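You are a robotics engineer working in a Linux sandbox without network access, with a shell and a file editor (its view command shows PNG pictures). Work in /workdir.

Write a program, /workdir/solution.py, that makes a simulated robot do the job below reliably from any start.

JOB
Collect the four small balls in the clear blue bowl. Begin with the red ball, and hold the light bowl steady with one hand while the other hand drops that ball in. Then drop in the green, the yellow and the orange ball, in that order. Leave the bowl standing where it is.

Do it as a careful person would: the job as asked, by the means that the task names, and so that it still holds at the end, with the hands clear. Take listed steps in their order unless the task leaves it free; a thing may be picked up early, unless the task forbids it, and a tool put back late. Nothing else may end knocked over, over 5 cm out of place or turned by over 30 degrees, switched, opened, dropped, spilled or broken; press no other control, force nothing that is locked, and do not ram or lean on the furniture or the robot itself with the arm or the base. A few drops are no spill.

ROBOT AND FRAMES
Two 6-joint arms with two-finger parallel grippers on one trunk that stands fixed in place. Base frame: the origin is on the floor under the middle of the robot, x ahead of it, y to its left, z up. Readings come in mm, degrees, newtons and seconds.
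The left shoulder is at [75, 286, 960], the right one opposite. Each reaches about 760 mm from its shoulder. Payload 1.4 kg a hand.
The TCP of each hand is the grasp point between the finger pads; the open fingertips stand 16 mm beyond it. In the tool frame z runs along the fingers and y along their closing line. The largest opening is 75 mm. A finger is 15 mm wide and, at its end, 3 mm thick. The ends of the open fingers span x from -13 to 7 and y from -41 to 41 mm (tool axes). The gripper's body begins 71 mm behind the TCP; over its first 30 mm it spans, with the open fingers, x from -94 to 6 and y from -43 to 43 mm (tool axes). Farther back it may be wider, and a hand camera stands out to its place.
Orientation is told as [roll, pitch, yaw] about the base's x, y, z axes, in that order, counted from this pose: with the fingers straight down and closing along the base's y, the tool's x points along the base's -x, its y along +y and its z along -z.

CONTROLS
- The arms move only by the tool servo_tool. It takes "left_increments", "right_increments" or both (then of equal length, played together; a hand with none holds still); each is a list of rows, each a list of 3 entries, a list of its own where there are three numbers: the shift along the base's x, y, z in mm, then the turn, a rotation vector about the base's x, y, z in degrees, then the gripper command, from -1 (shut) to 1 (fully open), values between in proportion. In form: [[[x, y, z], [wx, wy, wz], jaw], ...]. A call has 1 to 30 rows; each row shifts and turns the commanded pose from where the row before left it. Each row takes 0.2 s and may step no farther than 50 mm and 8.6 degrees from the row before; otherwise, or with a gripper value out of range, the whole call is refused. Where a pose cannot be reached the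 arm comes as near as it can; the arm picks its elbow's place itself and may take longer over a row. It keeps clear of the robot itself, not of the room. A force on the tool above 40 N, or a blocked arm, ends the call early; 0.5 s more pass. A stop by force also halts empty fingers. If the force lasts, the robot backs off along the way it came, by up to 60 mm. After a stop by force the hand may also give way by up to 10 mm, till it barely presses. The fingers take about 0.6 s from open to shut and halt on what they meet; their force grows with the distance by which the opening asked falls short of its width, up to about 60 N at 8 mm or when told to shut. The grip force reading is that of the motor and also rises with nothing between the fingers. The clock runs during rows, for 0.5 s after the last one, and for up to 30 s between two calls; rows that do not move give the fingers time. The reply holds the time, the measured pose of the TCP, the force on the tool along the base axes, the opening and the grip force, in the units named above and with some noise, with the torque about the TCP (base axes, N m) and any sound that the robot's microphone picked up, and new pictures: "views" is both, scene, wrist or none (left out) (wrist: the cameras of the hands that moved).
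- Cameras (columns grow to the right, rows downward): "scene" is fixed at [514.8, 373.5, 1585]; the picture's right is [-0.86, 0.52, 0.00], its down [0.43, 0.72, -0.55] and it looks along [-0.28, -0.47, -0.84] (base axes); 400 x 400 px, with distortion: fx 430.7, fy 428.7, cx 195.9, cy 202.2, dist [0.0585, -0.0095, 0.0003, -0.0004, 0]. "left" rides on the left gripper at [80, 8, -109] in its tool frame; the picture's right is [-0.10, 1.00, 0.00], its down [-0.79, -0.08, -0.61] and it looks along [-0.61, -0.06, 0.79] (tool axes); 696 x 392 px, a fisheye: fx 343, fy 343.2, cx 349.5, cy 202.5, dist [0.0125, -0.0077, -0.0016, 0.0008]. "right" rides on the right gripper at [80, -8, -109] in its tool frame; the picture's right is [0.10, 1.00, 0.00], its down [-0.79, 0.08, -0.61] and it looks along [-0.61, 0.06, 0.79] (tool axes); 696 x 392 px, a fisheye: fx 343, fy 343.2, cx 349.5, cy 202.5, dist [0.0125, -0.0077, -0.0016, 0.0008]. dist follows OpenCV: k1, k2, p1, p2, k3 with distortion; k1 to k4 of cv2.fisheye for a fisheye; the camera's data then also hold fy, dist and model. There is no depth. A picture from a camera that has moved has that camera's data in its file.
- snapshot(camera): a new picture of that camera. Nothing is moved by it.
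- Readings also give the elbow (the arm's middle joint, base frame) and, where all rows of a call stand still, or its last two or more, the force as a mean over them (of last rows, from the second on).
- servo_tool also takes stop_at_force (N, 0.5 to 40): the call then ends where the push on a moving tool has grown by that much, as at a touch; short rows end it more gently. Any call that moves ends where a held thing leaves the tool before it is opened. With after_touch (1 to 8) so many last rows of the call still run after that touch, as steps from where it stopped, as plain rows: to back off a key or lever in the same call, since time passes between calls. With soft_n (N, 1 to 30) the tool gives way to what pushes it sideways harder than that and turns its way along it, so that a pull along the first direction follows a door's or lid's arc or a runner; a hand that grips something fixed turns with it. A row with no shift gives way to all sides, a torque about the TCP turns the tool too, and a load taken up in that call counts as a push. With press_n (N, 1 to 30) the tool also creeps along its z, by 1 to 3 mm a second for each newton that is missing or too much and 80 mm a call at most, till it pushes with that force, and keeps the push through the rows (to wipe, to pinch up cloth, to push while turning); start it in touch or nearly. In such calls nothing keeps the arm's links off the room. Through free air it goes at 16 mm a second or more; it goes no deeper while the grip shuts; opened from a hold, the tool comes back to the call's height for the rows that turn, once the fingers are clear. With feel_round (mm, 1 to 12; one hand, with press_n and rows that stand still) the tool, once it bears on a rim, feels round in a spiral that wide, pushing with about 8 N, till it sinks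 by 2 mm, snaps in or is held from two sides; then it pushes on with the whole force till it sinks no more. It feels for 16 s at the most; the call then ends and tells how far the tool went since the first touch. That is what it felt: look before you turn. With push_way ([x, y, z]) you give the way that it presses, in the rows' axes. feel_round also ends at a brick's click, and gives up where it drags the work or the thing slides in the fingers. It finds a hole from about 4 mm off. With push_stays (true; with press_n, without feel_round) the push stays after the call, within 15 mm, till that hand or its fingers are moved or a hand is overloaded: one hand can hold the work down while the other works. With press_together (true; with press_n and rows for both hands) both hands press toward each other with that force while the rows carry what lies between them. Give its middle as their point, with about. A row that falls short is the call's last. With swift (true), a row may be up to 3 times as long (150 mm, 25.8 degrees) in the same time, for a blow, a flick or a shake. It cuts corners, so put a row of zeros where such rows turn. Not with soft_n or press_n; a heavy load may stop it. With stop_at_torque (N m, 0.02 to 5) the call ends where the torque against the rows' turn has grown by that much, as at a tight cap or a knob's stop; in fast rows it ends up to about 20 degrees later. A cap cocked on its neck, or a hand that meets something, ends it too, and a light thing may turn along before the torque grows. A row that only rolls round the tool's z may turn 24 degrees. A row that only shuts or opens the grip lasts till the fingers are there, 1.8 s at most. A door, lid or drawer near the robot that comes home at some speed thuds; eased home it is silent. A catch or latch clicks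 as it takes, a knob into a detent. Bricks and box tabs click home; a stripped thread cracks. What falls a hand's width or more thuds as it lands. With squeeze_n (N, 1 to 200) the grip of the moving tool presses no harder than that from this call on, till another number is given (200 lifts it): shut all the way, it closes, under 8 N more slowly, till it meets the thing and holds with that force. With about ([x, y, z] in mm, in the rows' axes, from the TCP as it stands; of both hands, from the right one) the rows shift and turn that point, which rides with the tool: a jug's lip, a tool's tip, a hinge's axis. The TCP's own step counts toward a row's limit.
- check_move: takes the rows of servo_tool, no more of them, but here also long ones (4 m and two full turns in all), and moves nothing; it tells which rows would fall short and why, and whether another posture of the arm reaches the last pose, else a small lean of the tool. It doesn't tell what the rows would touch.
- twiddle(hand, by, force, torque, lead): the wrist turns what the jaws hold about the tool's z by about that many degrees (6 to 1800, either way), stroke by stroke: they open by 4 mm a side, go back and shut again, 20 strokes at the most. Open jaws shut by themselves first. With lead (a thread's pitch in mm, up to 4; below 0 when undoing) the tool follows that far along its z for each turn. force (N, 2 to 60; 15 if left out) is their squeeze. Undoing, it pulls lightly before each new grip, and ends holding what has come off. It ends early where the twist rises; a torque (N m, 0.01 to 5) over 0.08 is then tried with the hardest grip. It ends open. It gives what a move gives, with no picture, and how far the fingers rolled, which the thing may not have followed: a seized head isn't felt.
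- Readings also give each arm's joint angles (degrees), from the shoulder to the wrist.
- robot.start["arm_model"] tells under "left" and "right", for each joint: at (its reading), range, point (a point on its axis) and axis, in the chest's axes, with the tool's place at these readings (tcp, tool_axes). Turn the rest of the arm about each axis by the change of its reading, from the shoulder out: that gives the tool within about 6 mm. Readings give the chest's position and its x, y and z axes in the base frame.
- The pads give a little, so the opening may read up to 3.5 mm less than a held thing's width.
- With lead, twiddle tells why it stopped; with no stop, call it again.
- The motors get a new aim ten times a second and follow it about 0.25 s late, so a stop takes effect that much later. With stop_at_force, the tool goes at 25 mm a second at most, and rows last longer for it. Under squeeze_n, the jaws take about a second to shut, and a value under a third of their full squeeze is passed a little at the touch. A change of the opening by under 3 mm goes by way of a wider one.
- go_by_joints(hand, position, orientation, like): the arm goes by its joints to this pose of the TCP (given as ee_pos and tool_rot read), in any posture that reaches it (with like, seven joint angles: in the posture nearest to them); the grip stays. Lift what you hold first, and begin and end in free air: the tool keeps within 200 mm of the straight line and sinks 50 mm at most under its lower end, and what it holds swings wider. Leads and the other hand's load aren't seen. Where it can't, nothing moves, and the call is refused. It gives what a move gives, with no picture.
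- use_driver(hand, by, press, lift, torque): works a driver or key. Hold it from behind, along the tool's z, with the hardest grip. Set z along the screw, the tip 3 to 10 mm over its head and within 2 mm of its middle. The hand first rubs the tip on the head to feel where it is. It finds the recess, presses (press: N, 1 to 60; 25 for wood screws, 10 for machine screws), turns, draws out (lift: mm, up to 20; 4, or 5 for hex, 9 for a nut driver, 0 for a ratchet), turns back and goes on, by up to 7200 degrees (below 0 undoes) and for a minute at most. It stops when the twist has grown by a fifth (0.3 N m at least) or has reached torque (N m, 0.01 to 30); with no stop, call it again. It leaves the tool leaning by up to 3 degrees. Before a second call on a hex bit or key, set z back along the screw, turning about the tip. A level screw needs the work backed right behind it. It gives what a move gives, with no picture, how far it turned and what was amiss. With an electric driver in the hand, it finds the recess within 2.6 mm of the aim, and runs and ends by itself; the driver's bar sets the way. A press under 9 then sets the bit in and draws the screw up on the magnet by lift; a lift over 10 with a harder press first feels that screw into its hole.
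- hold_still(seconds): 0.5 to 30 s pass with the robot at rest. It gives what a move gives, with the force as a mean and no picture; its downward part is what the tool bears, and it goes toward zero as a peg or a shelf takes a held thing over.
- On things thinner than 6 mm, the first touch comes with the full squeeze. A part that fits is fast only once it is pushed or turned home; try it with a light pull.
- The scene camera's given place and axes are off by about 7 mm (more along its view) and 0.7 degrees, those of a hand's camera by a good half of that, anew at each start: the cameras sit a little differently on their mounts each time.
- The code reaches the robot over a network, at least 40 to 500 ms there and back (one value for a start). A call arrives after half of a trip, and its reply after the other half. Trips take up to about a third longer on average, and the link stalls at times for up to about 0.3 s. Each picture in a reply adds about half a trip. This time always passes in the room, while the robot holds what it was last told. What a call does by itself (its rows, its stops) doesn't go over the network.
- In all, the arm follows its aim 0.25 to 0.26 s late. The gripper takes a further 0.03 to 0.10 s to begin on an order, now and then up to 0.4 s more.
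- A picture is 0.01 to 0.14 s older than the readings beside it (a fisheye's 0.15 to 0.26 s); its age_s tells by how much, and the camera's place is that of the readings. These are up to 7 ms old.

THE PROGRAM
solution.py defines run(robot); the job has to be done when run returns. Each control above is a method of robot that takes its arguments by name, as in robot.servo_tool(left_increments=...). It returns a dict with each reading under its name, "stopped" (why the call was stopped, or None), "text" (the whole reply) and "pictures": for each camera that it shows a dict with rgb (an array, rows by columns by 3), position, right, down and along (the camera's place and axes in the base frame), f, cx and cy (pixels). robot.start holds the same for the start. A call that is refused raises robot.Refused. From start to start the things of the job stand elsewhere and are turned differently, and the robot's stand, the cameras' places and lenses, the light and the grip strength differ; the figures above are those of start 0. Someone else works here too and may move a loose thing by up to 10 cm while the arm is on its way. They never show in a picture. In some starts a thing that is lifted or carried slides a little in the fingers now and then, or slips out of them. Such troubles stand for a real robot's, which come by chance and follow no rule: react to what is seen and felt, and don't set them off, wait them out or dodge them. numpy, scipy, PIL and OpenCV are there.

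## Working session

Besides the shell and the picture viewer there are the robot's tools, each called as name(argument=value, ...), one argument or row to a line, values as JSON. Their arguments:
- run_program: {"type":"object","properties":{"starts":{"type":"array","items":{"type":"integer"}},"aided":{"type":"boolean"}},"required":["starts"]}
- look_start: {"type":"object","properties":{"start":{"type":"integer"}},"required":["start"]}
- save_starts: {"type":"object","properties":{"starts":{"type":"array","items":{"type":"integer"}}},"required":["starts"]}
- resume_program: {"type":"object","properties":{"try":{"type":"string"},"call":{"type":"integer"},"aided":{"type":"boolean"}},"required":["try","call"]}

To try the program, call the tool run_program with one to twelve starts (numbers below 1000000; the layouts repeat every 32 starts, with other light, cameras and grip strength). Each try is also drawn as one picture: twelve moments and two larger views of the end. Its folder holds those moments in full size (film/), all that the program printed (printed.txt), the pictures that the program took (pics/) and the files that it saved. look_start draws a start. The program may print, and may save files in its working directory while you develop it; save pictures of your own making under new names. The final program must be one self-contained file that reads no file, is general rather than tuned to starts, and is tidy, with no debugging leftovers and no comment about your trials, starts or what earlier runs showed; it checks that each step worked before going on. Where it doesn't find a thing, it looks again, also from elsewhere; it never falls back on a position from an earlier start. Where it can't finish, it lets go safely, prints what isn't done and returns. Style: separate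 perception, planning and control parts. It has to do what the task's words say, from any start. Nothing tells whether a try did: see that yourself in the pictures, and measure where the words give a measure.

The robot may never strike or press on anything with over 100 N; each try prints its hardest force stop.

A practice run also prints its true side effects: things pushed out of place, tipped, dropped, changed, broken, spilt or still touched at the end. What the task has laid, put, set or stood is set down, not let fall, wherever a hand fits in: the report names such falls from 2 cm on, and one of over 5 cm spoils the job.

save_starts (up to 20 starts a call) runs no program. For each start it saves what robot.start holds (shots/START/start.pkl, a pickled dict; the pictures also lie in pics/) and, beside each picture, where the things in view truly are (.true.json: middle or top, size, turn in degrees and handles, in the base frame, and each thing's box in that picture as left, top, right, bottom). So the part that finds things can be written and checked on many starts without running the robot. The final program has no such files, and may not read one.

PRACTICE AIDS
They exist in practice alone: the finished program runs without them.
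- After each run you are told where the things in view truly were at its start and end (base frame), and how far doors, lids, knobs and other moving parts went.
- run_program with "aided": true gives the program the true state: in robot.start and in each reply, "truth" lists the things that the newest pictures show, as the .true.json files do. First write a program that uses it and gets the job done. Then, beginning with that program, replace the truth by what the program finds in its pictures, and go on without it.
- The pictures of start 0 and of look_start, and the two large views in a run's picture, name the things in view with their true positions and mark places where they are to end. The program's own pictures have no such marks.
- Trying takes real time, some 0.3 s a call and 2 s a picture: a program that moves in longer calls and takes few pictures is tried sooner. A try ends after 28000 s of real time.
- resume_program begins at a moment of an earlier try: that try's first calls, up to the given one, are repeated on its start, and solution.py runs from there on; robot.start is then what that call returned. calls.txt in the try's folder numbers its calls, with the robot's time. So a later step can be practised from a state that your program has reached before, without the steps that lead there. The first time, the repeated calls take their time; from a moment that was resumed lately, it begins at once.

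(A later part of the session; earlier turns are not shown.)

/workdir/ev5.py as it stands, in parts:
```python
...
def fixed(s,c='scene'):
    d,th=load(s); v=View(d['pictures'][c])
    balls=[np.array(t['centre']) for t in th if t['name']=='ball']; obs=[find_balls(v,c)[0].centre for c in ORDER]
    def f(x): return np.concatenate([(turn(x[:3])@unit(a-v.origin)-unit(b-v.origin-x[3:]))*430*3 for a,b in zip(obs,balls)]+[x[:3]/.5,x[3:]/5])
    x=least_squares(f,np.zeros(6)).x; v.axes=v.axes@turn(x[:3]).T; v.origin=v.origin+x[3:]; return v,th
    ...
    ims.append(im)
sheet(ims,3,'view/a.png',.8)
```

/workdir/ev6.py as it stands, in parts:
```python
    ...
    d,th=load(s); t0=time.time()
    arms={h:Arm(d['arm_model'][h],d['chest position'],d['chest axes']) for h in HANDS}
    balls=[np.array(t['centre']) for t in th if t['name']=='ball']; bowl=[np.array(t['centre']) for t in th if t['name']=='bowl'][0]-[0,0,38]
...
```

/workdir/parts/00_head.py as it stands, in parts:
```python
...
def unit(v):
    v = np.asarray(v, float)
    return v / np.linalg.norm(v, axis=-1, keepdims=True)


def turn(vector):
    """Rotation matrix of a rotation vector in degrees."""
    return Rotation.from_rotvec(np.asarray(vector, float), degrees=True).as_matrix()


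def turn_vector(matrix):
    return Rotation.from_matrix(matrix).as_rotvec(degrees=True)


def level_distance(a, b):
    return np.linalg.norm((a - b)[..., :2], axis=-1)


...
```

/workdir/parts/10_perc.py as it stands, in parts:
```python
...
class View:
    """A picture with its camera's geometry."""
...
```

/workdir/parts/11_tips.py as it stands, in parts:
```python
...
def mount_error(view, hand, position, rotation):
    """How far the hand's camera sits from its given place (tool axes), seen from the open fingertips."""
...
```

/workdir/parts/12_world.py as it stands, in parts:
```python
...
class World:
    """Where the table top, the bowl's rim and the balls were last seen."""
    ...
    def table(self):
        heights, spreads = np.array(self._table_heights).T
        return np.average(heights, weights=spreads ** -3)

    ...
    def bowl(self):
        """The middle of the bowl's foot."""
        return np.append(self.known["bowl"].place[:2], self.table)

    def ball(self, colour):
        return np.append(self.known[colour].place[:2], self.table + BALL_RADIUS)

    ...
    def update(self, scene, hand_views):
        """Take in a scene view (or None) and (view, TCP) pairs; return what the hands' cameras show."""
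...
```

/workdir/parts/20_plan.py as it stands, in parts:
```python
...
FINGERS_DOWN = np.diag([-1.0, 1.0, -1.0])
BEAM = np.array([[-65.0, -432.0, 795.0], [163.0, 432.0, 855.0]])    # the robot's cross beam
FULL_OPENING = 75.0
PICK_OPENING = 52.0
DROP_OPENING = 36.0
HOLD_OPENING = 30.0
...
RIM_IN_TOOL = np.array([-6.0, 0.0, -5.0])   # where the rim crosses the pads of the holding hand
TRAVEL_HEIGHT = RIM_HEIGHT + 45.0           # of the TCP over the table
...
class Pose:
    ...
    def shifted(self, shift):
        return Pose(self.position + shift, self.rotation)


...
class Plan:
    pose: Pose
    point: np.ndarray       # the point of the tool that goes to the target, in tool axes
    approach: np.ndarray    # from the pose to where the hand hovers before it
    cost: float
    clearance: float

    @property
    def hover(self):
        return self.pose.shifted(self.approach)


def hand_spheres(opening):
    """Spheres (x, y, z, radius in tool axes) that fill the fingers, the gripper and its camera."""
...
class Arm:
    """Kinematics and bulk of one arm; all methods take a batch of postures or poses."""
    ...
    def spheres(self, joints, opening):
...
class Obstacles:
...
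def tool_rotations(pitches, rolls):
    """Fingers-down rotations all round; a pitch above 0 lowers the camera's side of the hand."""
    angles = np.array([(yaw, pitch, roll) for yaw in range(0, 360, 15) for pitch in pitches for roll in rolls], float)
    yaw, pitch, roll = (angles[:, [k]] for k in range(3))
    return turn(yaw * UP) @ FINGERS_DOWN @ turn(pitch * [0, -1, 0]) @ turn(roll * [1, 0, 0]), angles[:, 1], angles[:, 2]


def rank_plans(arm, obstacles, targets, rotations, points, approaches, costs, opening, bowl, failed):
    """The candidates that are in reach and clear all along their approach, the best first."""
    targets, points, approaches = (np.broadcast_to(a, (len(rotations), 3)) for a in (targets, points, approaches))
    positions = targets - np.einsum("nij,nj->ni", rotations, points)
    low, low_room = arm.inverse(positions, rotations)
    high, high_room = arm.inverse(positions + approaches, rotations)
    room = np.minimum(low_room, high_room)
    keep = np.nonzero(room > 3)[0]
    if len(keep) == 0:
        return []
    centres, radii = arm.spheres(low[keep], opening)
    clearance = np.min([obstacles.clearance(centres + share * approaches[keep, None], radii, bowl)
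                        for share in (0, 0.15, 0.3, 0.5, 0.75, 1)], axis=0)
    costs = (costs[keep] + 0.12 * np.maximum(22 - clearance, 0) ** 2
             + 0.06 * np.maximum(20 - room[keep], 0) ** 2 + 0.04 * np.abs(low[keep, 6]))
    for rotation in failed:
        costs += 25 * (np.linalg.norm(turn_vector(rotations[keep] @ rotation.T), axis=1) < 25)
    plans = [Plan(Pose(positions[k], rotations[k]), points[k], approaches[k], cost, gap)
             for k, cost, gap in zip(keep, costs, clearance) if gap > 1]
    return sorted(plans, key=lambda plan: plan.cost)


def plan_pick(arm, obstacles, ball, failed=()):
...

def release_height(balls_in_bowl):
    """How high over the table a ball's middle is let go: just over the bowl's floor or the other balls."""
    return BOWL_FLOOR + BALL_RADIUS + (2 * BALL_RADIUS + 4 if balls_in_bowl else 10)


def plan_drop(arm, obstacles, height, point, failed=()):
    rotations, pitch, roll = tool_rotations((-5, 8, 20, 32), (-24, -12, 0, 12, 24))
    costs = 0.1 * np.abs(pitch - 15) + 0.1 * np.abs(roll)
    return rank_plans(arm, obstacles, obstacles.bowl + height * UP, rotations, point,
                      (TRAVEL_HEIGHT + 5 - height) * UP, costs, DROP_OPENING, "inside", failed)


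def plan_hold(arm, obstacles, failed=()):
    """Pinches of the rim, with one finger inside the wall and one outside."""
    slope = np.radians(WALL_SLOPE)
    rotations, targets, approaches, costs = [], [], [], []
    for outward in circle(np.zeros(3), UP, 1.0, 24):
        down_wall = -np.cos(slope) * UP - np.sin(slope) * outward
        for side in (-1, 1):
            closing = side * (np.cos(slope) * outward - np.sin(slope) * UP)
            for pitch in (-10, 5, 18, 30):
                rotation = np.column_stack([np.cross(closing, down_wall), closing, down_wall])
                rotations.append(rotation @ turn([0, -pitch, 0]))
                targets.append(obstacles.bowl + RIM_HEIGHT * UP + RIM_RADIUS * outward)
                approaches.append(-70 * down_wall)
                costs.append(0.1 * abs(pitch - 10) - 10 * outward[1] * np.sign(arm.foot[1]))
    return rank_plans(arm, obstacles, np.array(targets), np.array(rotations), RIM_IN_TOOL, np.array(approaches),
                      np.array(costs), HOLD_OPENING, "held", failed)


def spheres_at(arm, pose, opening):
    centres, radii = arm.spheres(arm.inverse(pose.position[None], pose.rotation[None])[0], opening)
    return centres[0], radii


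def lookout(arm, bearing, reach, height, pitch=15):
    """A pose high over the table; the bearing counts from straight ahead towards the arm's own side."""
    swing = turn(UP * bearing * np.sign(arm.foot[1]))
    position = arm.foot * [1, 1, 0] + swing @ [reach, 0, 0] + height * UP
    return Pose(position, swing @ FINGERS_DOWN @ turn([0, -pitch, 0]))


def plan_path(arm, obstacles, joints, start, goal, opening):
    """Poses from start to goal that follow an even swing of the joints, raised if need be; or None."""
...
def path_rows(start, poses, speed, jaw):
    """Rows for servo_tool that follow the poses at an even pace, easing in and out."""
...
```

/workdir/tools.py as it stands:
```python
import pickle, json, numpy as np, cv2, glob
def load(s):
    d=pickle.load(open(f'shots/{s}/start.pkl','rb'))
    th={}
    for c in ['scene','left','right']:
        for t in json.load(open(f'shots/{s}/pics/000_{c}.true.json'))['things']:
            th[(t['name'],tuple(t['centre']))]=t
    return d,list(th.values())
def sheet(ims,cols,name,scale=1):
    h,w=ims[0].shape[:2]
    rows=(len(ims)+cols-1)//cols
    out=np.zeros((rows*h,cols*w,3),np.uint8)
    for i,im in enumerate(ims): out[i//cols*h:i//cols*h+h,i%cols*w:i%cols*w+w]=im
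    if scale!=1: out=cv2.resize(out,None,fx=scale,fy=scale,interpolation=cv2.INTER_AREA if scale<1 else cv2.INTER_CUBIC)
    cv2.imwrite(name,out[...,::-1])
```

```bash
cd /workdir; python3 - <<'E'
s=open('parts/20_plan.py').read()
s=s.replace('''def plan_drop(arm, obstacles, height, point, failed=()):
    rotations, pitch, roll = tool_rotations((-5, 8, 20, 32), (-24, -12, 0, 12, 24))
    costs = 0.1 * np.abs(pitch - 15) + 0.1 * np.abs(roll)
    return rank_plans(arm, obstacles, obstacles.bowl + height * UP, rotations, point,
                      (TRAVEL_HEIGHT + 5 - height) * UP, costs, DROP_OPENING, "inside", failed)
''','''def plan_drop(arm, obstacles, grip, release, failed=()):
    """Poses that bring a ball, held at the tool's point grip, to release (from the bowl's foot)."""
    rotations, pitch, roll = tool_rotations((-5, 8, 20, 32), (-24, -12, 0, 12, 24))
    points = grip + (RIM_HEIGHT * UP - release) @ rotations
    costs = 0.1 * np.abs(pitch - 10) + 0.1 * np.abs(roll)
    return rank_plans(arm, obstacles, obstacles.bowl + RIM_HEIGHT * UP, rotations, points,
                      (TRAVEL_HEIGHT - release[2]) * UP, costs, DROP_OPENING, "inside", failed)
''')
s=s.replace('''def release_height(balls_in_bowl):
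    """How high over the table a ball's middle is let go: just over the bowl's floor or the other balls."""
    return BOWL_FLOOR + BALL_RADIUS + (2 * BALL_RADIUS + 4 if balls_in_bowl else 10)
''','''def release_point(bowl, bowl_empty, holder_at=None):
    """Where a ball is let go, from the bowl's foot: just over its floor or the other balls, off the holder."""
    height = BOWL_FLOOR + BALL_RADIUS + (10 if bowl_empty else 2 * BALL_RADIUS + 4)
    return height * UP + (0 if holder_at is None else 10 * unit((bowl - holder_at) * [1, 1, 0]))
''')
s=s.replace("rotations, targets, approaches, costs = [], [], [], []","rotations, points, approaches, costs = [], [], [], []")
s=s.replace("targets.append(obstacles.bowl + RIM_HEIGHT * UP + RIM_RADIUS * outward)","points.append(RIM_IN_TOOL - RIM_RADIUS * outward @ rotations[-1])")
s=s.replace('''    return rank_plans(arm, obstacles, np.array(targets), np.array(rotations), RIM_IN_TOOL, np.array(approaches),
                      np.array(costs), HOLD_OPENING, "held", failed)''','''    return rank_plans(arm, obstacles, obstacles.bowl + RIM_HEIGHT * UP, np.array(rotations), np.array(points),
                      np.array(approaches), np.array(costs), HOLD_OPENING, "held", failed)''')
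s=s.replace('''def rank_plans(arm, obstacles, targets, rotations''','''def rank_plans(arm, obstacles, target, rotations''')
s=s.replace('''    targets, points, approaches = (np.broadcast_to(a, (len(rotations), 3)) for a in (targets, points, approaches))
    positions = targets - ''','''    approaches = np.broadcast_to(approaches, points.shape)
    positions = target - ''')
s=s.replace('''    @property
    def hover(self):''','''    @property
    def target(self):
        return self.pose.position + self.pose.rotation @ self.point

    @property
    def hover(self):''')
s=s.replace('''def lookout(''','''def plan_steadying(holder, picker, obstacles, ball, failed=()):
    """The hold on the rim that leaves the other arm the most room to fetch the ball and drop it in."""
    best_cost, best = np.inf, None
    for hold in plan_hold(holder, obstacles, failed)[:12]:
        beside = Obstacles(obstacles.bowl, obstacles.balls, spheres_at(holder, hold.pose, 4.0))
        picks = plan_pick(picker, beside, ball)
        release = release_point(obstacles.bowl, True, hold.pose.position)
        drops = plan_drop(picker, beside, picks[0].point, release) if picks else []
        if drops and hold.cost + picks[0].cost + drops[0].cost < best_cost:
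            best_cost, best = hold.cost + picks[0].cost + drops[0].cost, hold
            if min(picks[0].clearance, drops[0].clearance) > 12:
                break
    return best


def lookout(''')
open('parts/20_plan.py','w').write(s)
E
cat > parts/30_ctrl.py <<'E'
# ======================================================================================
# Control
# ======================================================================================

TRAVEL_SPEED, CARRY_SPEED, NEAR_SPEED = 40.0, 28.0, 15.0    # mm a row
BALL_SQUEEZE, RIM_SQUEEZE = 25.0, 15.0                      # N
MAX_ROWS = 30
ATTEMPTS = 7


class Trouble(Exception):
    """A step did not work out; the ball can be tried afresh."""


class Moved(Trouble):
    """The target is not where the plan had it."""


class GiveUp(Exception):
    """The job cannot be finished."""


def other(hand):
    return HANDS[1 - HANDS.index(hand)]


class Rig:
    """The robot's calls and its newest readings."""

    def __init__(self, robot):
        self.robot = robot
        self.reading = robot.start
        self.jaw = dict.fromkeys(HANDS, 1.0)
        self._mount_errors = {hand: [] for hand in HANDS}

    def pose(self, hand):
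        angles = Rotation.from_euler("xyz", self.reading[f"{hand}_tool_rot"], degrees=True)
        return Pose(np.array(self.reading[f"{hand}_ee_pos"], float), angles.as_matrix() @ FINGERS_DOWN)

    def joints(self, hand):
        return np.array(self.reading[f"{hand}_joint angles"], float)

    def opening(self, hand):
        return self.reading[f"{hand}_opening"]

    def _play(self, hand, rows, views="none", **options):
        for first in range(0, len(rows), MAX_ROWS):
            shown = views if first + MAX_ROWS >= len(rows) else "none"
            self.reading = self.robot.servo_tool(**{f"{hand}_increments": rows[first:first + MAX_ROWS]},
                                                 views=shown, **options)
            if self.reading["stopped"]:
                raise Trouble(f"the {hand} hand was stopped: {self.reading['stopped']}")

    def _rest(self, hand, count):
        return [[[0.0] * 3, [0.0] * 3, self.jaw[hand]]] * count

    def follow(self, hand, poses, speed, views="none", opening=None):
        """Move through the poses, setting the fingers on the way; rests a moment before a picture."""
        if opening is not None:
            self.jaw[hand] = 2 * opening / FULL_OPENING - 1
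        rows = path_rows(self.pose(hand), poses, speed, self.jaw[hand])
        self._play(hand, rows + self._rest(hand, 0 if views == "none" else 2), views)
        short = np.linalg.norm(self.pose(hand).position - poses[-1].position)
        twist = np.linalg.norm(turn_vector(self.pose(hand).rotation @ poses[-1].rotation.T))
        if short > 25 or twist > 8:
            raise Trouble(f"the {hand} hand fell {short:.0f} mm and {twist:.0f} degrees short")

    def fingers(self, hand, opening, views="none", **options):
        self.jaw[hand] = 2 * opening / FULL_OPENING - 1
        self._play(hand, self._rest(hand, 3), views, **options)

    def wait(self, hand, views):
        self._play(hand, self._rest(hand, 2), views)

    def views(self):
        """The newest pictures: the scene's view or None, and a (view, TCP) pair for each hand's."""
        pictures = self.reading["pictures"]
        hand_views = []
        for hand in (hand for hand in HANDS if hand in pictures):
            pose, errors = self.pose(hand), self._mount_errors[hand]
            if len(errors) < 5 and self.opening(hand) > FULL_OPENING - 1.5:
                error = mount_error(View(pictures[hand]), hand, pose.position, pose.rotation)
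                if error is not None:
                    errors.append(error)
            shift = pose.rotation @ np.median(errors, axis=0) if errors else np.zeros(3)
            hand_views.append((View(pictures[hand], shift), pose.position))
        return View(pictures["scene"]) if "scene" in pictures else None, hand_views


class Job:
    def __init__(self, robot):
        self.rig = Rig(robot)
        self.world = World()
        start = robot.start
        self.arms = {hand: Arm(start["arm_model"][hand], start["chest position"], start["chest axes"])
                     for hand in HANDS}
        self.collected = []
        self.holder = None                          # the hand that is on the bowl's rim
        self.way_out = dict.fromkeys(HANDS)         # for a hand that is down: the pose to back out to
        self.parked = dict.fromkeys(HANDS, False)
        self.failed = {hand: [] for hand in HANDS}  # tool rotations that led to trouble

    # ---- looking ----

    def look(self):
        return self.world.update(*self.rig.views())

    def search(self, name):
        """Look for a thing afresh, with the arms out of the way, then from several places over the table."""
        self.world.known.pop(name, None)
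        self.release_bowl()
        for hand in HANDS:
            self.park(hand, "both")
            self.look()
        for bearing, reach in ((0, 330), (-45, 330), (-25, 470), (20, 450), (60, 330), (95, 300)):
            for hand in HANDS:
                if name in self.world.known:
                    return
                self.park(other(hand))
                self.travel(hand, self.lookout(hand, bearing, reach), TRAVEL_SPEED, "both")
                self.look()
        if name not in self.world.known:
            raise GiveUp(f"the {name if name == 'bowl' else name + ' ball'} is nowhere to be seen")

    def wait_for_ball(self, hand, colour):
        """Watch a ball that got away until it lies still; it is forgotten if it does not show."""
        last = None
        for _ in range(10):
            self.world.known.pop(colour, None)
            self.rig.wait(hand, "both")
            self.look()
            place = self.world.ball(colour) if colour in self.world.known else None
            if place is None or (last is not None and level_distance(place, last) < 4):
                return
            last = place

    # ---- moving ----

    def obstacles(self, hand, but=None):
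        arm = self.arms[other(hand)]
        centres, radii = arm.spheres(self.rig.joints(other(hand))[None], self.rig.opening(other(hand)))
        balls = [self.world.ball(colour) for colour in ORDER
                 if colour != but and colour in self.world.known and colour not in self.collected]
        if "bowl" in self.world.known:
            return Obstacles(self.world.bowl, balls, (centres[0], radii))
        return Obstacles(np.array([5000.0, 0.0, self.floor()]), balls, (centres[0], radii))

    def floor(self):
        return self.world.table if self.world._table_heights else BEAM[0, 2] - 50

    def lookout(self, hand, bearing, reach):
        return lookout(self.arms[hand], bearing, reach, max(self.floor() + 210, BEAM[1, 2] + 90))

    def travel(self, hand, goal, speed, views="none", opening=None):
        path = plan_path(self.arms[hand], self.obstacles(hand), self.rig.joints(hand), self.rig.pose(hand),
                         goal, self.rig.opening(hand))
        if path is None:
            self.failed[hand].append(goal.rotation)
            raise Trouble(f"the {hand} hand has no free way")
        self.parked[hand] = False
        self.rig.follow(hand, path, speed, views, opening)

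    def park(self, hand, views="none"):
        if not self.parked[hand]:
            self.travel(hand, self.lookout(hand, 40, 280), TRAVEL_SPEED, views, FULL_OPENING)
            self.parked[hand] = True
        elif views != "none":
            self.rig.wait(hand, views)

    def back_out(self, hand, views="none"):
        if self.way_out[hand] is not None:
            shift = self.way_out[hand]
            self.rig.follow(hand, [self.rig.pose(hand).shifted(shift)], CARRY_SPEED, views)
            self.way_out[hand] = None

    def aim(self, name, plan):
        """The plan's pose, set on the target as the newest picture of the hand's camera shows it."""
        seen = self.look().get(name)
        if seen is None:
            raise Moved(f"lost sight of the {name}")
        if level_distance(seen.place, plan.target) > 35:
            raise Moved(f"the {name} is not where it was")
        rotation = plan.pose.rotation
        if name == "bowl":
            rotation = turn(np.degrees(np.cross(UP, seen.found.normal))) @ rotation
        return Pose(seen.place - rotation @ plan.point, rotation)

    def close_in(self, hand, name, plan, shares, tolerance, opening):
        """Go down the plan's approach in stages, looking at each, till within the tolerance (tool axes)."""
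        for stage, share in enumerate([*shares, 0, 0, 0, 0, None]):
            goal = self.aim(name, plan)
            pose = self.rig.pose(hand)
            miss = (goal.position - pose.position) @ pose.rotation
            trace(hand, name, share, miss)
            if stage > len(shares) and np.all(np.abs(miss) < tolerance * (1 + 0.25 * (stage - len(shares) - 1))):
                return
            if share is None:
                raise Trouble(f"the {hand} hand does not settle at the {name}")
            self.way_out[hand] = (1 - share) * plan.approach
            self.rig.follow(hand, [goal.shifted(share * plan.approach)], NEAR_SPEED, "wrist", opening)

    # ---- the steps ----

    def choose_hand(self, colour):
        """The hand that best reaches both the ball and the bowl."""
        costs = {}
        for hand in HANDS:
            obstacles = self.obstacles(hand, but=colour)
            if other(hand) != self.holder:
                rest = self.lookout(other(hand), 40, 280)
                obstacles.other_arm = spheres_at(self.arms[other(hand)], rest, FULL_OPENING)
            picks = plan_pick(self.arms[hand], obstacles, self.world.ball(colour), self.failed[hand])
            if picks and plan_drop(self.arms[hand], obstacles, picks[0].point, self.release_point()):
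                costs[hand] = picks[0].cost + 0.1 * level_distance(self.world.ball(colour), self.arms[hand].foot)
        if not costs:
            raise Trouble(f"no hand can get at the {colour} ball")
        return min(costs, key=costs.get)

    def release_point(self):
        holder_at = self.rig.pose(self.holder).position if self.holder else None
        return release_point(self.world.bowl, not self.collected, holder_at)

    def hold_bowl(self, hand, colour):
        self.park(other(hand))
        plan = plan_steadying(self.arms[hand], self.arms[other(hand)], self.obstacles(hand, but=colour),
                              self.world.ball(colour), self.failed[hand])
        if plan is None:
            raise Trouble(f"the {hand} hand has no place on the rim")
        self.travel(hand, plan.hover.shifted(25 * UP), TRAVEL_SPEED, "both", FULL_OPENING)
        self.close_in(hand, "bowl", plan, (0.9, 0.45), np.array([6.0, 1.5, 4.0]), HOLD_OPENING)
        self.holder = hand
        self.rig.fingers(hand, 0, "wrist", squeeze_n=RIM_SQUEEZE)
        pose = self.rig.pose(hand)
        miss = (self.aim("bowl", plan).position - pose.position) @ pose.rotation
        trace(hand, "held", None, miss)
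        if self.rig.opening(hand) > 10 or np.any(np.abs(miss) > [15, 6, 12]):
            raise Trouble("the rim is not between the fingers")

    def release_bowl(self):
        if self.holder is not None:
            hand, self.holder = self.holder, None
            self.rig.fingers(hand, HOLD_OPENING)
            self.back_out(hand)

    def holds_ball(self, hand):
        return 17 < self.rig.opening(hand) < 2 * BALL_RADIUS + 4

    def pick(self, hand, colour):
        """Grip the ball and lift it; returns where it sits in the tool."""
        plans = plan_pick(self.arms[hand], self.obstacles(hand, but=colour), self.world.ball(colour),
                          self.failed[hand])
        if not plans:
            self.release_bowl()
            raise Trouble(f"the {hand} hand cannot get at the {colour} ball")
        plan = plans[0]
        self.travel(hand, plan.hover, TRAVEL_SPEED, "both", FULL_OPENING)
        self.close_in(hand, colour, plan, (0.45, 0.13), np.array([2.5, 3.5, 1.8]), PICK_OPENING)
        self.rig.fingers(hand, 0, squeeze_n=BALL_SQUEEZE)
        if not self.holds_ball(hand):
            raise Trouble(f"the fingers missed the {colour} ball")
        self.back_out(hand)
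        if not self.holds_ball(hand):
            raise Trouble(f"the {colour} ball slipped out")
        return plan.point

    def drop(self, hand, colour, grip):
        for _ in range(4):
            plans = plan_drop(self.arms[hand], self.obstacles(hand, but=colour), grip, self.release_point(),
                              self.failed[hand])
            if not plans:
                raise Trouble(f"the {hand} hand cannot get into the bowl")
            plan = plans[0]
            self.travel(hand, plan.hover, CARRY_SPEED, "both")
            try:
                goal = self.aim("bowl", plan)
                break
            except Moved:
                continue
        else:
            raise Trouble("the bowl does not show under the hand")
        trace(hand, "drop", None, goal.position + plan.approach - self.rig.pose(hand).position)
        self.way_out[hand] = plan.approach
        self.rig.follow(hand, [goal.shifted(0.8 * plan.approach), goal], NEAR_SPEED, "wrist")
        if not self.holds_ball(hand):
            raise Trouble(f"the {colour} ball slipped out")
        self.rig.fingers(hand, DROP_OPENING)
        self.back_out(hand, "both")

    def in_bowl(self, hand, colour):
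        self.world.known.pop(colour, None)
        self.look()
        return colour in self.world.known and self.world.in_bowl(colour)

    def recover(self, hand, colour):
        if self.rig.opening(hand) < PICK_OPENING - 5:
            self.rig.fingers(hand, DROP_OPENING)
        for each in HANDS:
            if each != self.holder:
                self.back_out(each)
        self.wait_for_ball(hand, colour)

    def collect(self, colour):
        hand = HANDS[0]
        self.failed = {hand: [] for hand in HANDS}
        for _ in range(ATTEMPTS):
            try:
                for name in ("bowl", colour):
                    if name not in self.world.known:
                        self.search(name)
                if self.world.in_bowl(colour):
                    break
                hand = self.choose_hand(colour)
                if colour != ORDER[0]:
                    self.park(other(hand))
                elif self.holder != other(hand):
                    self.release_bowl()
                    self.hold_bowl(other(hand), colour)
                self.drop(hand, colour, self.pick(hand, colour))
                if self.in_bowl(hand, colour):
                    break
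                raise Trouble(f"the {colour} ball does not show in the bowl")
            except Trouble as trouble:
                print(f"Trying again: {trouble}.")
                self.recover(hand, colour)
        else:
            raise GiveUp(f"the {colour} ball could not be brought in")
        self.collected.append(colour)
        if self.holder is not None:
            self.park(other(self.holder))
            self.release_bowl()

    def work(self):
        self.look()
        for hand in HANDS:
            self.park(hand, "wrist")
            self.look()
        for colour in ORDER:
            self.collect(colour)

    def withdraw(self):
        self.release_bowl()
        for hand in HANDS:
            self.back_out(hand)
        for hand in HANDS:
            self.park(hand)


def run(robot):
    job = Job(robot)
    try:
        job.work()
    except GiveUp as reason:
        print(f"Stopping: {reason}.")
    job.withdraw()
    missing = [colour for colour in ORDER if colour not in job.collected]
    print(f"Not in the bowl: {', '.join(missing)}." if missing else "All four balls are in the bowl.")
E
cat > parts/90_dev.py <<'E'


import pickle as _pickle, traceback as _tb
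_LOG = []
np.set_printoptions(suppress=True, precision=1, linewidth=200)
def trace(*a): print('   ', len(_LOG), *a)
class _Spy:
    def __init__(s, r): s._r = r; s.start = r.start; s.Refused = r.Refused; _LOG.append(('start', {}, r.start))
    def __getattr__(s, n):
        def f(**k):
            r = getattr(s._r, n)(**k); _LOG.append((n, k, r))
            odd = {a: b for a, b in r.items() if b and (a == 'stopped' or ' hand' in a or 'sound' in a or 'hear' in a)}
            if odd: print('  !', len(_LOG) - 1, odd)
            return r
        return f
_run = run
def run(robot):
    try: _run(_Spy(robot))
    finally:
        for n, k, r in _LOG:
            for p in r.get('pictures', {}).values(): p['png'] = cv2.imencode('.png', p.pop('rgb'))[1]
        _pickle.dump(_LOG, open('log.pkl', 'wb'))
E
cat > build.sh <<'E'
#!/bin/bash
cd /workdir
if [ "$1" = final ]; then cat parts/[0-3]*.py | grep -v '^ *trace(' > solution.py; else cat parts/[0-3]*.py parts/90_dev.py > solution.py; fi
python3 -m py_compile solution.py
E
chmod +x build.sh; ./build.sh
```

```text
(no output)
```

run_program(
  starts=[0],
  aided=true,
)

```text
start 0: the program ran to its end; ended at 166 s after 54 calls; force stops 0; side effects: none; picture: runs/004_start0/film.png
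truly, at the start (base frame, mm): ball middle [444.0, -283.0, 753.0], turned 114.0 degrees; bowl middle [400.0, -98.0, 778.0], turned 102.0 degrees; ball middle [439.0, 66.0, 753.0], turned 179.0 degrees; ball middle [514.0, -211.0, 753.0], turned -52.0 degrees; ball middle [382.0, 168.0, 753.0], turned 126.0 degrees
truly, at the end (base frame, mm): ball middle [411.0, -73.0, 757.0], turned 147.0 degrees; bowl middle [400.0, -96.0, 778.0], turned 101.0 degrees; ball middle [393.0, -121.0, 757.0], turned 157.0 degrees; ball middle [418.0, -114.0, 757.0], turned 69.0 degrees; ball middle [392.0, -94.0, 757.0], turned 15.0 degrees
    4 left bowl 0.9 [ 43.4 -10.3  83.4]
    5 left bowl 0.45 [14.6 -2.5 49.4]
    6 left bowl 0 [12.1  5.8 31.7]
    7 left bowl 0 [ 8.3  5.4 10.2]
    8 left bowl 0 [-1.5  0.3 -1.4]
    9 left held None [-2.3  2.1 -4.8]
    10 right red 0.45 [ 17.8   7.2 116.5]
    11 right red 0.13 [ 4.6  2.5 53.1]
    12 right red 0 [ 1.2 -1.3 15.6]
    13 right red 0 [ 1.5 -1.5 -1.3]
    16 right drop None [-5.2 13.3 -5. ]
    23 left green 0.45 [ 21.9  -4.6 113.9]
    24 left green 0.13 [11.9 -5.3 60.6]
    25 left green 0 [ 5.3 -0.3 14.5]
    26 left green 0 [ 0.6  1.3 -0.3]
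    29 left drop None [ -6.4 -12.6 -13.1]
    34 right yellow 0.45 [ 11.1  11.5 117.1]
    35 right yellow 0.13 [13.8  3.2 51.2]
    36 right yellow 0 [ 4.2 -0.3 13.7]
    37 right yellow 0 [ 1.2 -0.8  1.4]
    40 right drop None [ 1.4 10.7 -8.7]
    45 left orange 0.45 [ -4.1  -4.  112.6]
    46 left orange 0.13 [ 2.7 -1.1 54.1]
    47 left orange 0 [ 2.2  0.  14.8]
    48 left orange 0 [-0.4  0.4 -0.2]
    51 left drop None [ -7.5 -13.5  -9.1]
All four balls are in the bowl.
```

View /workdir/runs/004_start0/film.png

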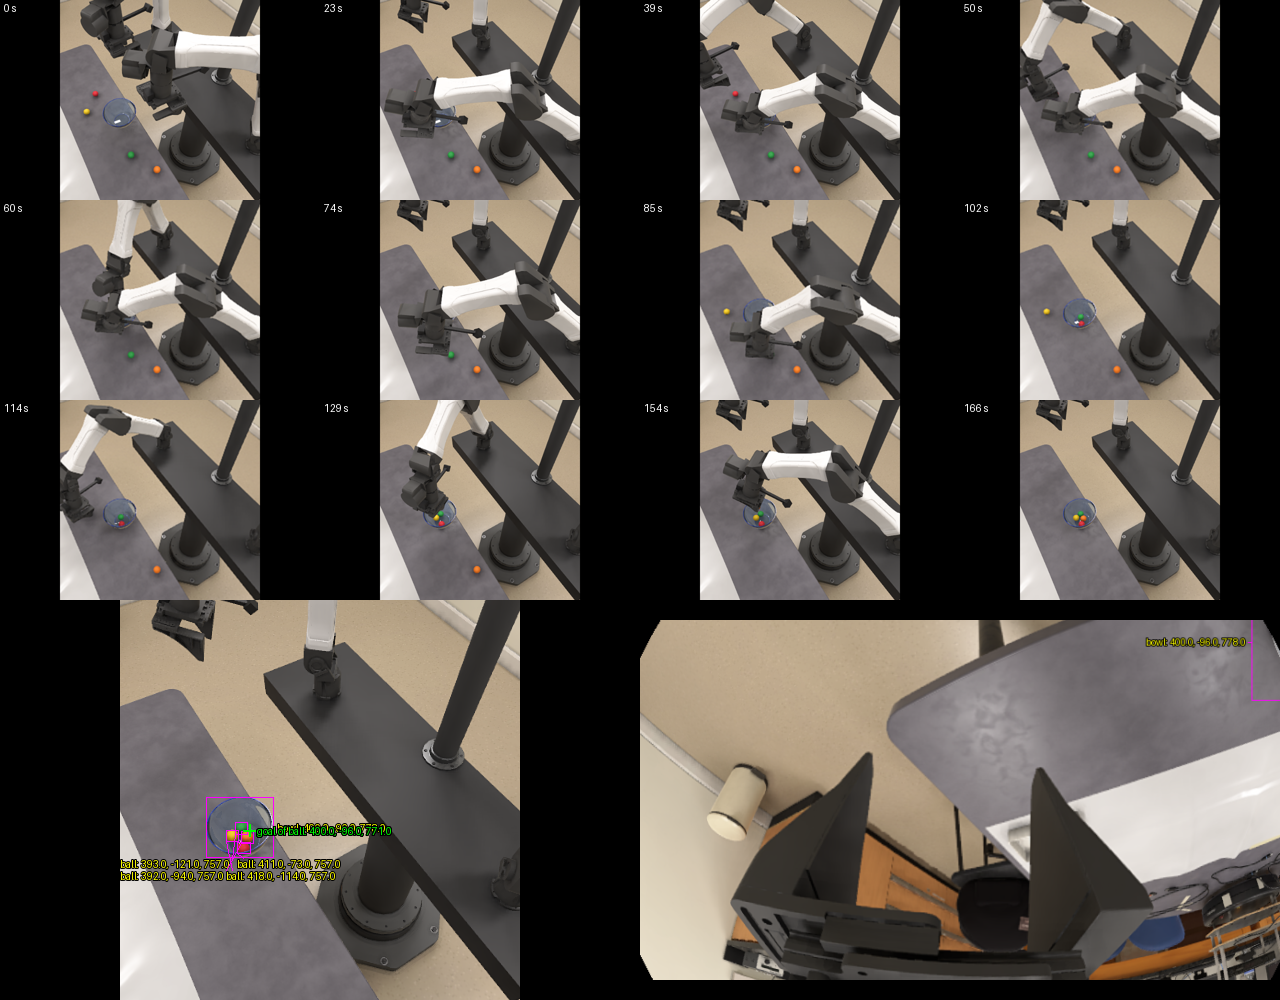

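```bash
cd /workdir; cat >> tools.py <<'E'
def getlog(run):
    L=pickle.load(open(glob.glob(f'runs/{run}*/log.pkl')[0],'rb'))
    for n,k,r in L:
        for p in r.get('pictures',{}).values(): p['rgb']=cv2.imdecode(p['png'],1)
    return L
def show(L,idx,cols=3,scale=1,name='view/a.png'):
    ims=[]
    for i in idx:
        want=None
        if isinstance(i,tuple): i,want=i
        for c,p in L[i][2]['pictures'].items():
            if (want is None and c=='scene') or (want and c!=want): continue
            im=np.zeros((400,696,3),np.uint8); a=p['rgb']; im[:a.shape[0],:a.shape[1]]=a
            cv2.putText(im,f'{i} {c}',(5,385),0,.8,(0,255,0),2); ims.append(im)
    sheet(ims,cols,name,scale)
def table(L,a=0,b=None):
    for i,(n,k,r) in list(enumerate(L))[a:b]:
        if 'time' not in r: continue
        h='left' if 'left_increments' in k else 'right'
        bowl=[(t['centre'],t.get('tilt')) for t in r.get('truth',[]) if t['name']=='bowl']
        print(i,r['time'],h[0],len(k.get(h+'_increments',[])),r[h+'_ee_pos'],r[h+'_tool_rot'],'F',r[h+'_force'],'o',r['left_opening'],r['right_opening'],'g',r[h+'_finger_force'],bowl or '',r['stopped'] or '')
E
python3 -c "
from tools import *
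L=getlog('004'); table(L,0,34); show(L,[7,8,9,13,16,17,19,52,54],3,.8)"
```

```text
0 0.0 r 0 [276.6, -185.4, 1032.9] [0.4, 0.0, 0.1] F [-0.8, -0.5, 0.1] o 74.9 75.0 g 0.1 [([400.0, -98.0, 778.0], 0)] 
1 4.7 l 15 [274.9, 481.5, 945.0] [0.3, -14.2, 40.1] F [3.4, 2.5, 1.4] o 74.9 75.0 g 0.0 [([400.0, -98.0, 778.0], 0)] 
2 8.3 r 12 [275.3, -479.7, 944.1] [0.0, -14.7, -40.1] F [1.7, -1.2, 1.2] o 74.9 75.0 g 0.0 [([400.0, -98.0, 778.0], 0)] 
3 23.2 l 19 [455.5, -26.3, 900.9] [-17.0, -19.1, -24.9] F [-5.1, 4.1, -1.2] o 74.9 75.0 g 0.0 [([400.0, -98.0, 778.0], 0)] 
4 25.9 l 6 [435.4, -33.3, 862.7] [-19.0, -15.9, -23.9] F [5.4, -2.9, -0.5] o 30.0 75.0 g 0.0 [([400.0, -98.0, 778.0], 0)] 
5 28.0 l 5 [430.2, -44.7, 848.6] [-20.1, -17.5, -24.0] F [4.5, -2.3, -0.4] o 30.0 75.0 g 0.0 [([400.0, -98.0, 778.0], 0)] 
6 30.3 l 6 [428.8, -51.1, 827.1] [-20.0, -18.9, -24.1] F [0.4, -0.5, 2.3] o 30.0 75.0 g 0.1 [([400.0, -98.0, 778.0], 0)] 
7 32.2 l 4 [424.5, -47.3, 811.5] [-19.5, -17.0, -24.0] F [-3.5, 2.2, 1.4] o 30.0 75.0 g 0.0 [([400.0, -98.0, 778.0], 0)] 
8 35.3 l 3 [424.5, -46.4, 808.8] [-18.9, -16.7, -24.1] F [-2.7, 1.3, -0.2] o 3.9 75.0 g 18.8 [([400.0, -95.0, 779.0], 1)] 
9 39.0 r 11 [459.6, -288.2, 877.3] [0.2, -0.7, 0.3] F [-6.1, -0.2, -0.5] o 3.9 75.0 g 0.0 [([400.0, -95.0, 779.0], 1)] 
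10 42.1 r 8 [445.7, -283.4, 812.6] [0.1, -0.8, 0.1] F [-0.9, -0.5, 1.8] o 3.9 51.8 g 0.0 [([400.0, -95.0, 779.0], 1)] 
11 44.5 r 6 [442.5, -279.9, 774.3] [-0.1, 0.1, 0.0] F [-0.1, -0.7, 0.4] o 3.9 51.8 g 0.1 [([400.0, -95.0, 779.0], 1)] 
12 46.6 r 5 [442.1, -280.3, 757.5] [-0.1, 0.1, -0.1] F [-0.1, 0.5, 0.6] o 3.9 51.8 g 0.0 [([400.0, -95.0, 779.0], 1)] 
13 49.7 r 3 [441.9, -280.2, 757.3] [0.0, 0.2, -0.1] F [0.8, 0.7, 1.6] o 3.9 25.0 g 21.7 [([400.0, -95.0, 779.0], 1)] 
14 51.4 r 5 [434.7, -281.0, 853.4] [-0.1, 2.0, -0.1] F [-0.2, 0.3, -2.6] o 3.9 25.0 g 22.0 [([400.0, -95.0, 779.0], 1)] 
15 55.3 r 13 [395.6, -115.5, 874.7] [0.5, -32.3, 59.0] F [3.1, 0.2, -1.0] o 3.9 25.0 g 21.4 [([400.0, -95.0, 779.0], 2)] 
16 58.8 r 10 [393.4, -100.9, 786.6] [0.7, -32.8, 60.1] F [0.3, -0.5, 1.7] o 3.9 25.0 g 21.5 [([400.0, -95.0, 779.0], 2)] 
17 60.5 r 3 [393.7, -100.8, 786.3] [0.5, -33.0, 60.2] F [0.5, 0.4, 1.5] o 3.9 35.9 g 0.1 [([400.0, -95.0, 779.0], 2)] 
18 62.6 r 7 [388.6, -103.8, 866.4] [1.7, -31.6, 59.6] F [-1.2, -0.6, -1.5] o 3.9 35.9 g 0.0 [([400.0, -95.0, 779.0], 2)] 
19 67.1 r 15 [275.6, -474.1, 957.8] [-0.2, -15.0, -39.2] F [-0.3, 0.4, -2.8] o 3.9 74.9 g 0.0 [([400.0, -95.0, 779.0], 2)] 
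20 68.6 l 3 [424.5, -46.8, 808.4] [-18.9, -16.7, -24.1] F [0.7, 0.2, 0.5] o 29.9 74.9 g 0.1 [([400.0, -96.0, 778.0], 0)] 
21 70.2 l 4 [429.1, -29.1, 863.2] [-18.3, -15.3, -24.1] F [-3.9, 1.8, -2.5] o 29.9 74.9 g 0.1 [([400.0, -96.0, 778.0], 0)] 
22 73.7 l 6 [438.7, 66.3, 877.4] [-0.8, -10.7, -30.3] F [5.1, -2.3, 0.3] o 74.9 74.9 g 0.1 [([400.0, -96.0, 778.0], 0)] 
23 77.2 l 8 [437.0, 64.4, 822.1] [0.2, -10.8, -30.1] F [4.0, -2.9, 1.3] o 53.9 74.9 g 0.0 [([400.0, -96.0, 778.0], 0)] 
24 79.8 l 7 [435.5, 59.9, 774.9] [0.2, -10.3, -30.2] F [-0.3, 0.5, 2.1] o 51.7 74.9 g 0.1 [([400.0, -96.0, 778.0], 0)] 
25 81.9 l 5 [433.4, 60.2, 759.4] [0.1, -9.9, -29.8] F [-0.5, 0.5, 2.4] o 51.7 74.9 g 0.1 [([400.0, -96.0, 778.0], 0)] 
26 85.0 l 3 [432.6, 60.1, 757.8] [-0.1, -9.7, -29.8] F [1.6, -0.7, 1.8] o 25.1 74.9 g 21.6 [([400.0, -96.0, 778.0], 0)] 
27 86.8 l 5 [427.1, 64.2, 851.9] [0.0, -8.0, -29.9] F [-5.4, 3.6, -2.0] o 25.1 74.9 g 21.2 [([400.0, -96.0, 778.0], 0)] 
28 89.8 l 9 [396.9, -89.7, 884.8] [-0.4, -21.0, -45.0] F [-4.2, 5.1, -1.8] o 25.1 74.9 g 21.8 [([400.0, -96.0, 778.0], 0)] 
29 93.0 l 9 [394.4, -103.0, 805.4] [-2.2, -22.3, -44.2] F [0.0, -0.7, 1.6] o 25.1 74.9 g 21.8 [([400.0, -96.0, 778.0], 0)] 
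30 94.5 l 3 [393.8, -103.2, 803.5] [-2.6, -22.4, -44.1] F [0.5, -0.2, 0.7] o 35.9 74.9 g 0.0 [([400.0, -96.0, 778.0], 0)] 
31 96.5 l 6 [391.7, -99.7, 857.9] [-2.4, -20.8, -44.2] F [0.8, -0.5, -1.4] o 35.9 74.9 g 0.0 [([400.0, -96.0, 778.0], 0)] 
32 102.5 l 19 [276.5, 478.4, 964.7] [-0.1, -16.1, 40.3] F [3.8, 1.3, 0.7] o 75.2 74.9 g 0.1 [([400.0, -96.0, 778.0], 0)] 
33 106.3 r 13 [503.7, -221.8, 879.7] [-0.4, -11.2, 14.2] F [-6.2, -1.5, -1.2] o 75.2 74.9 g 0.0 [([400.0, -96.0, 778.0], 0)] 
```

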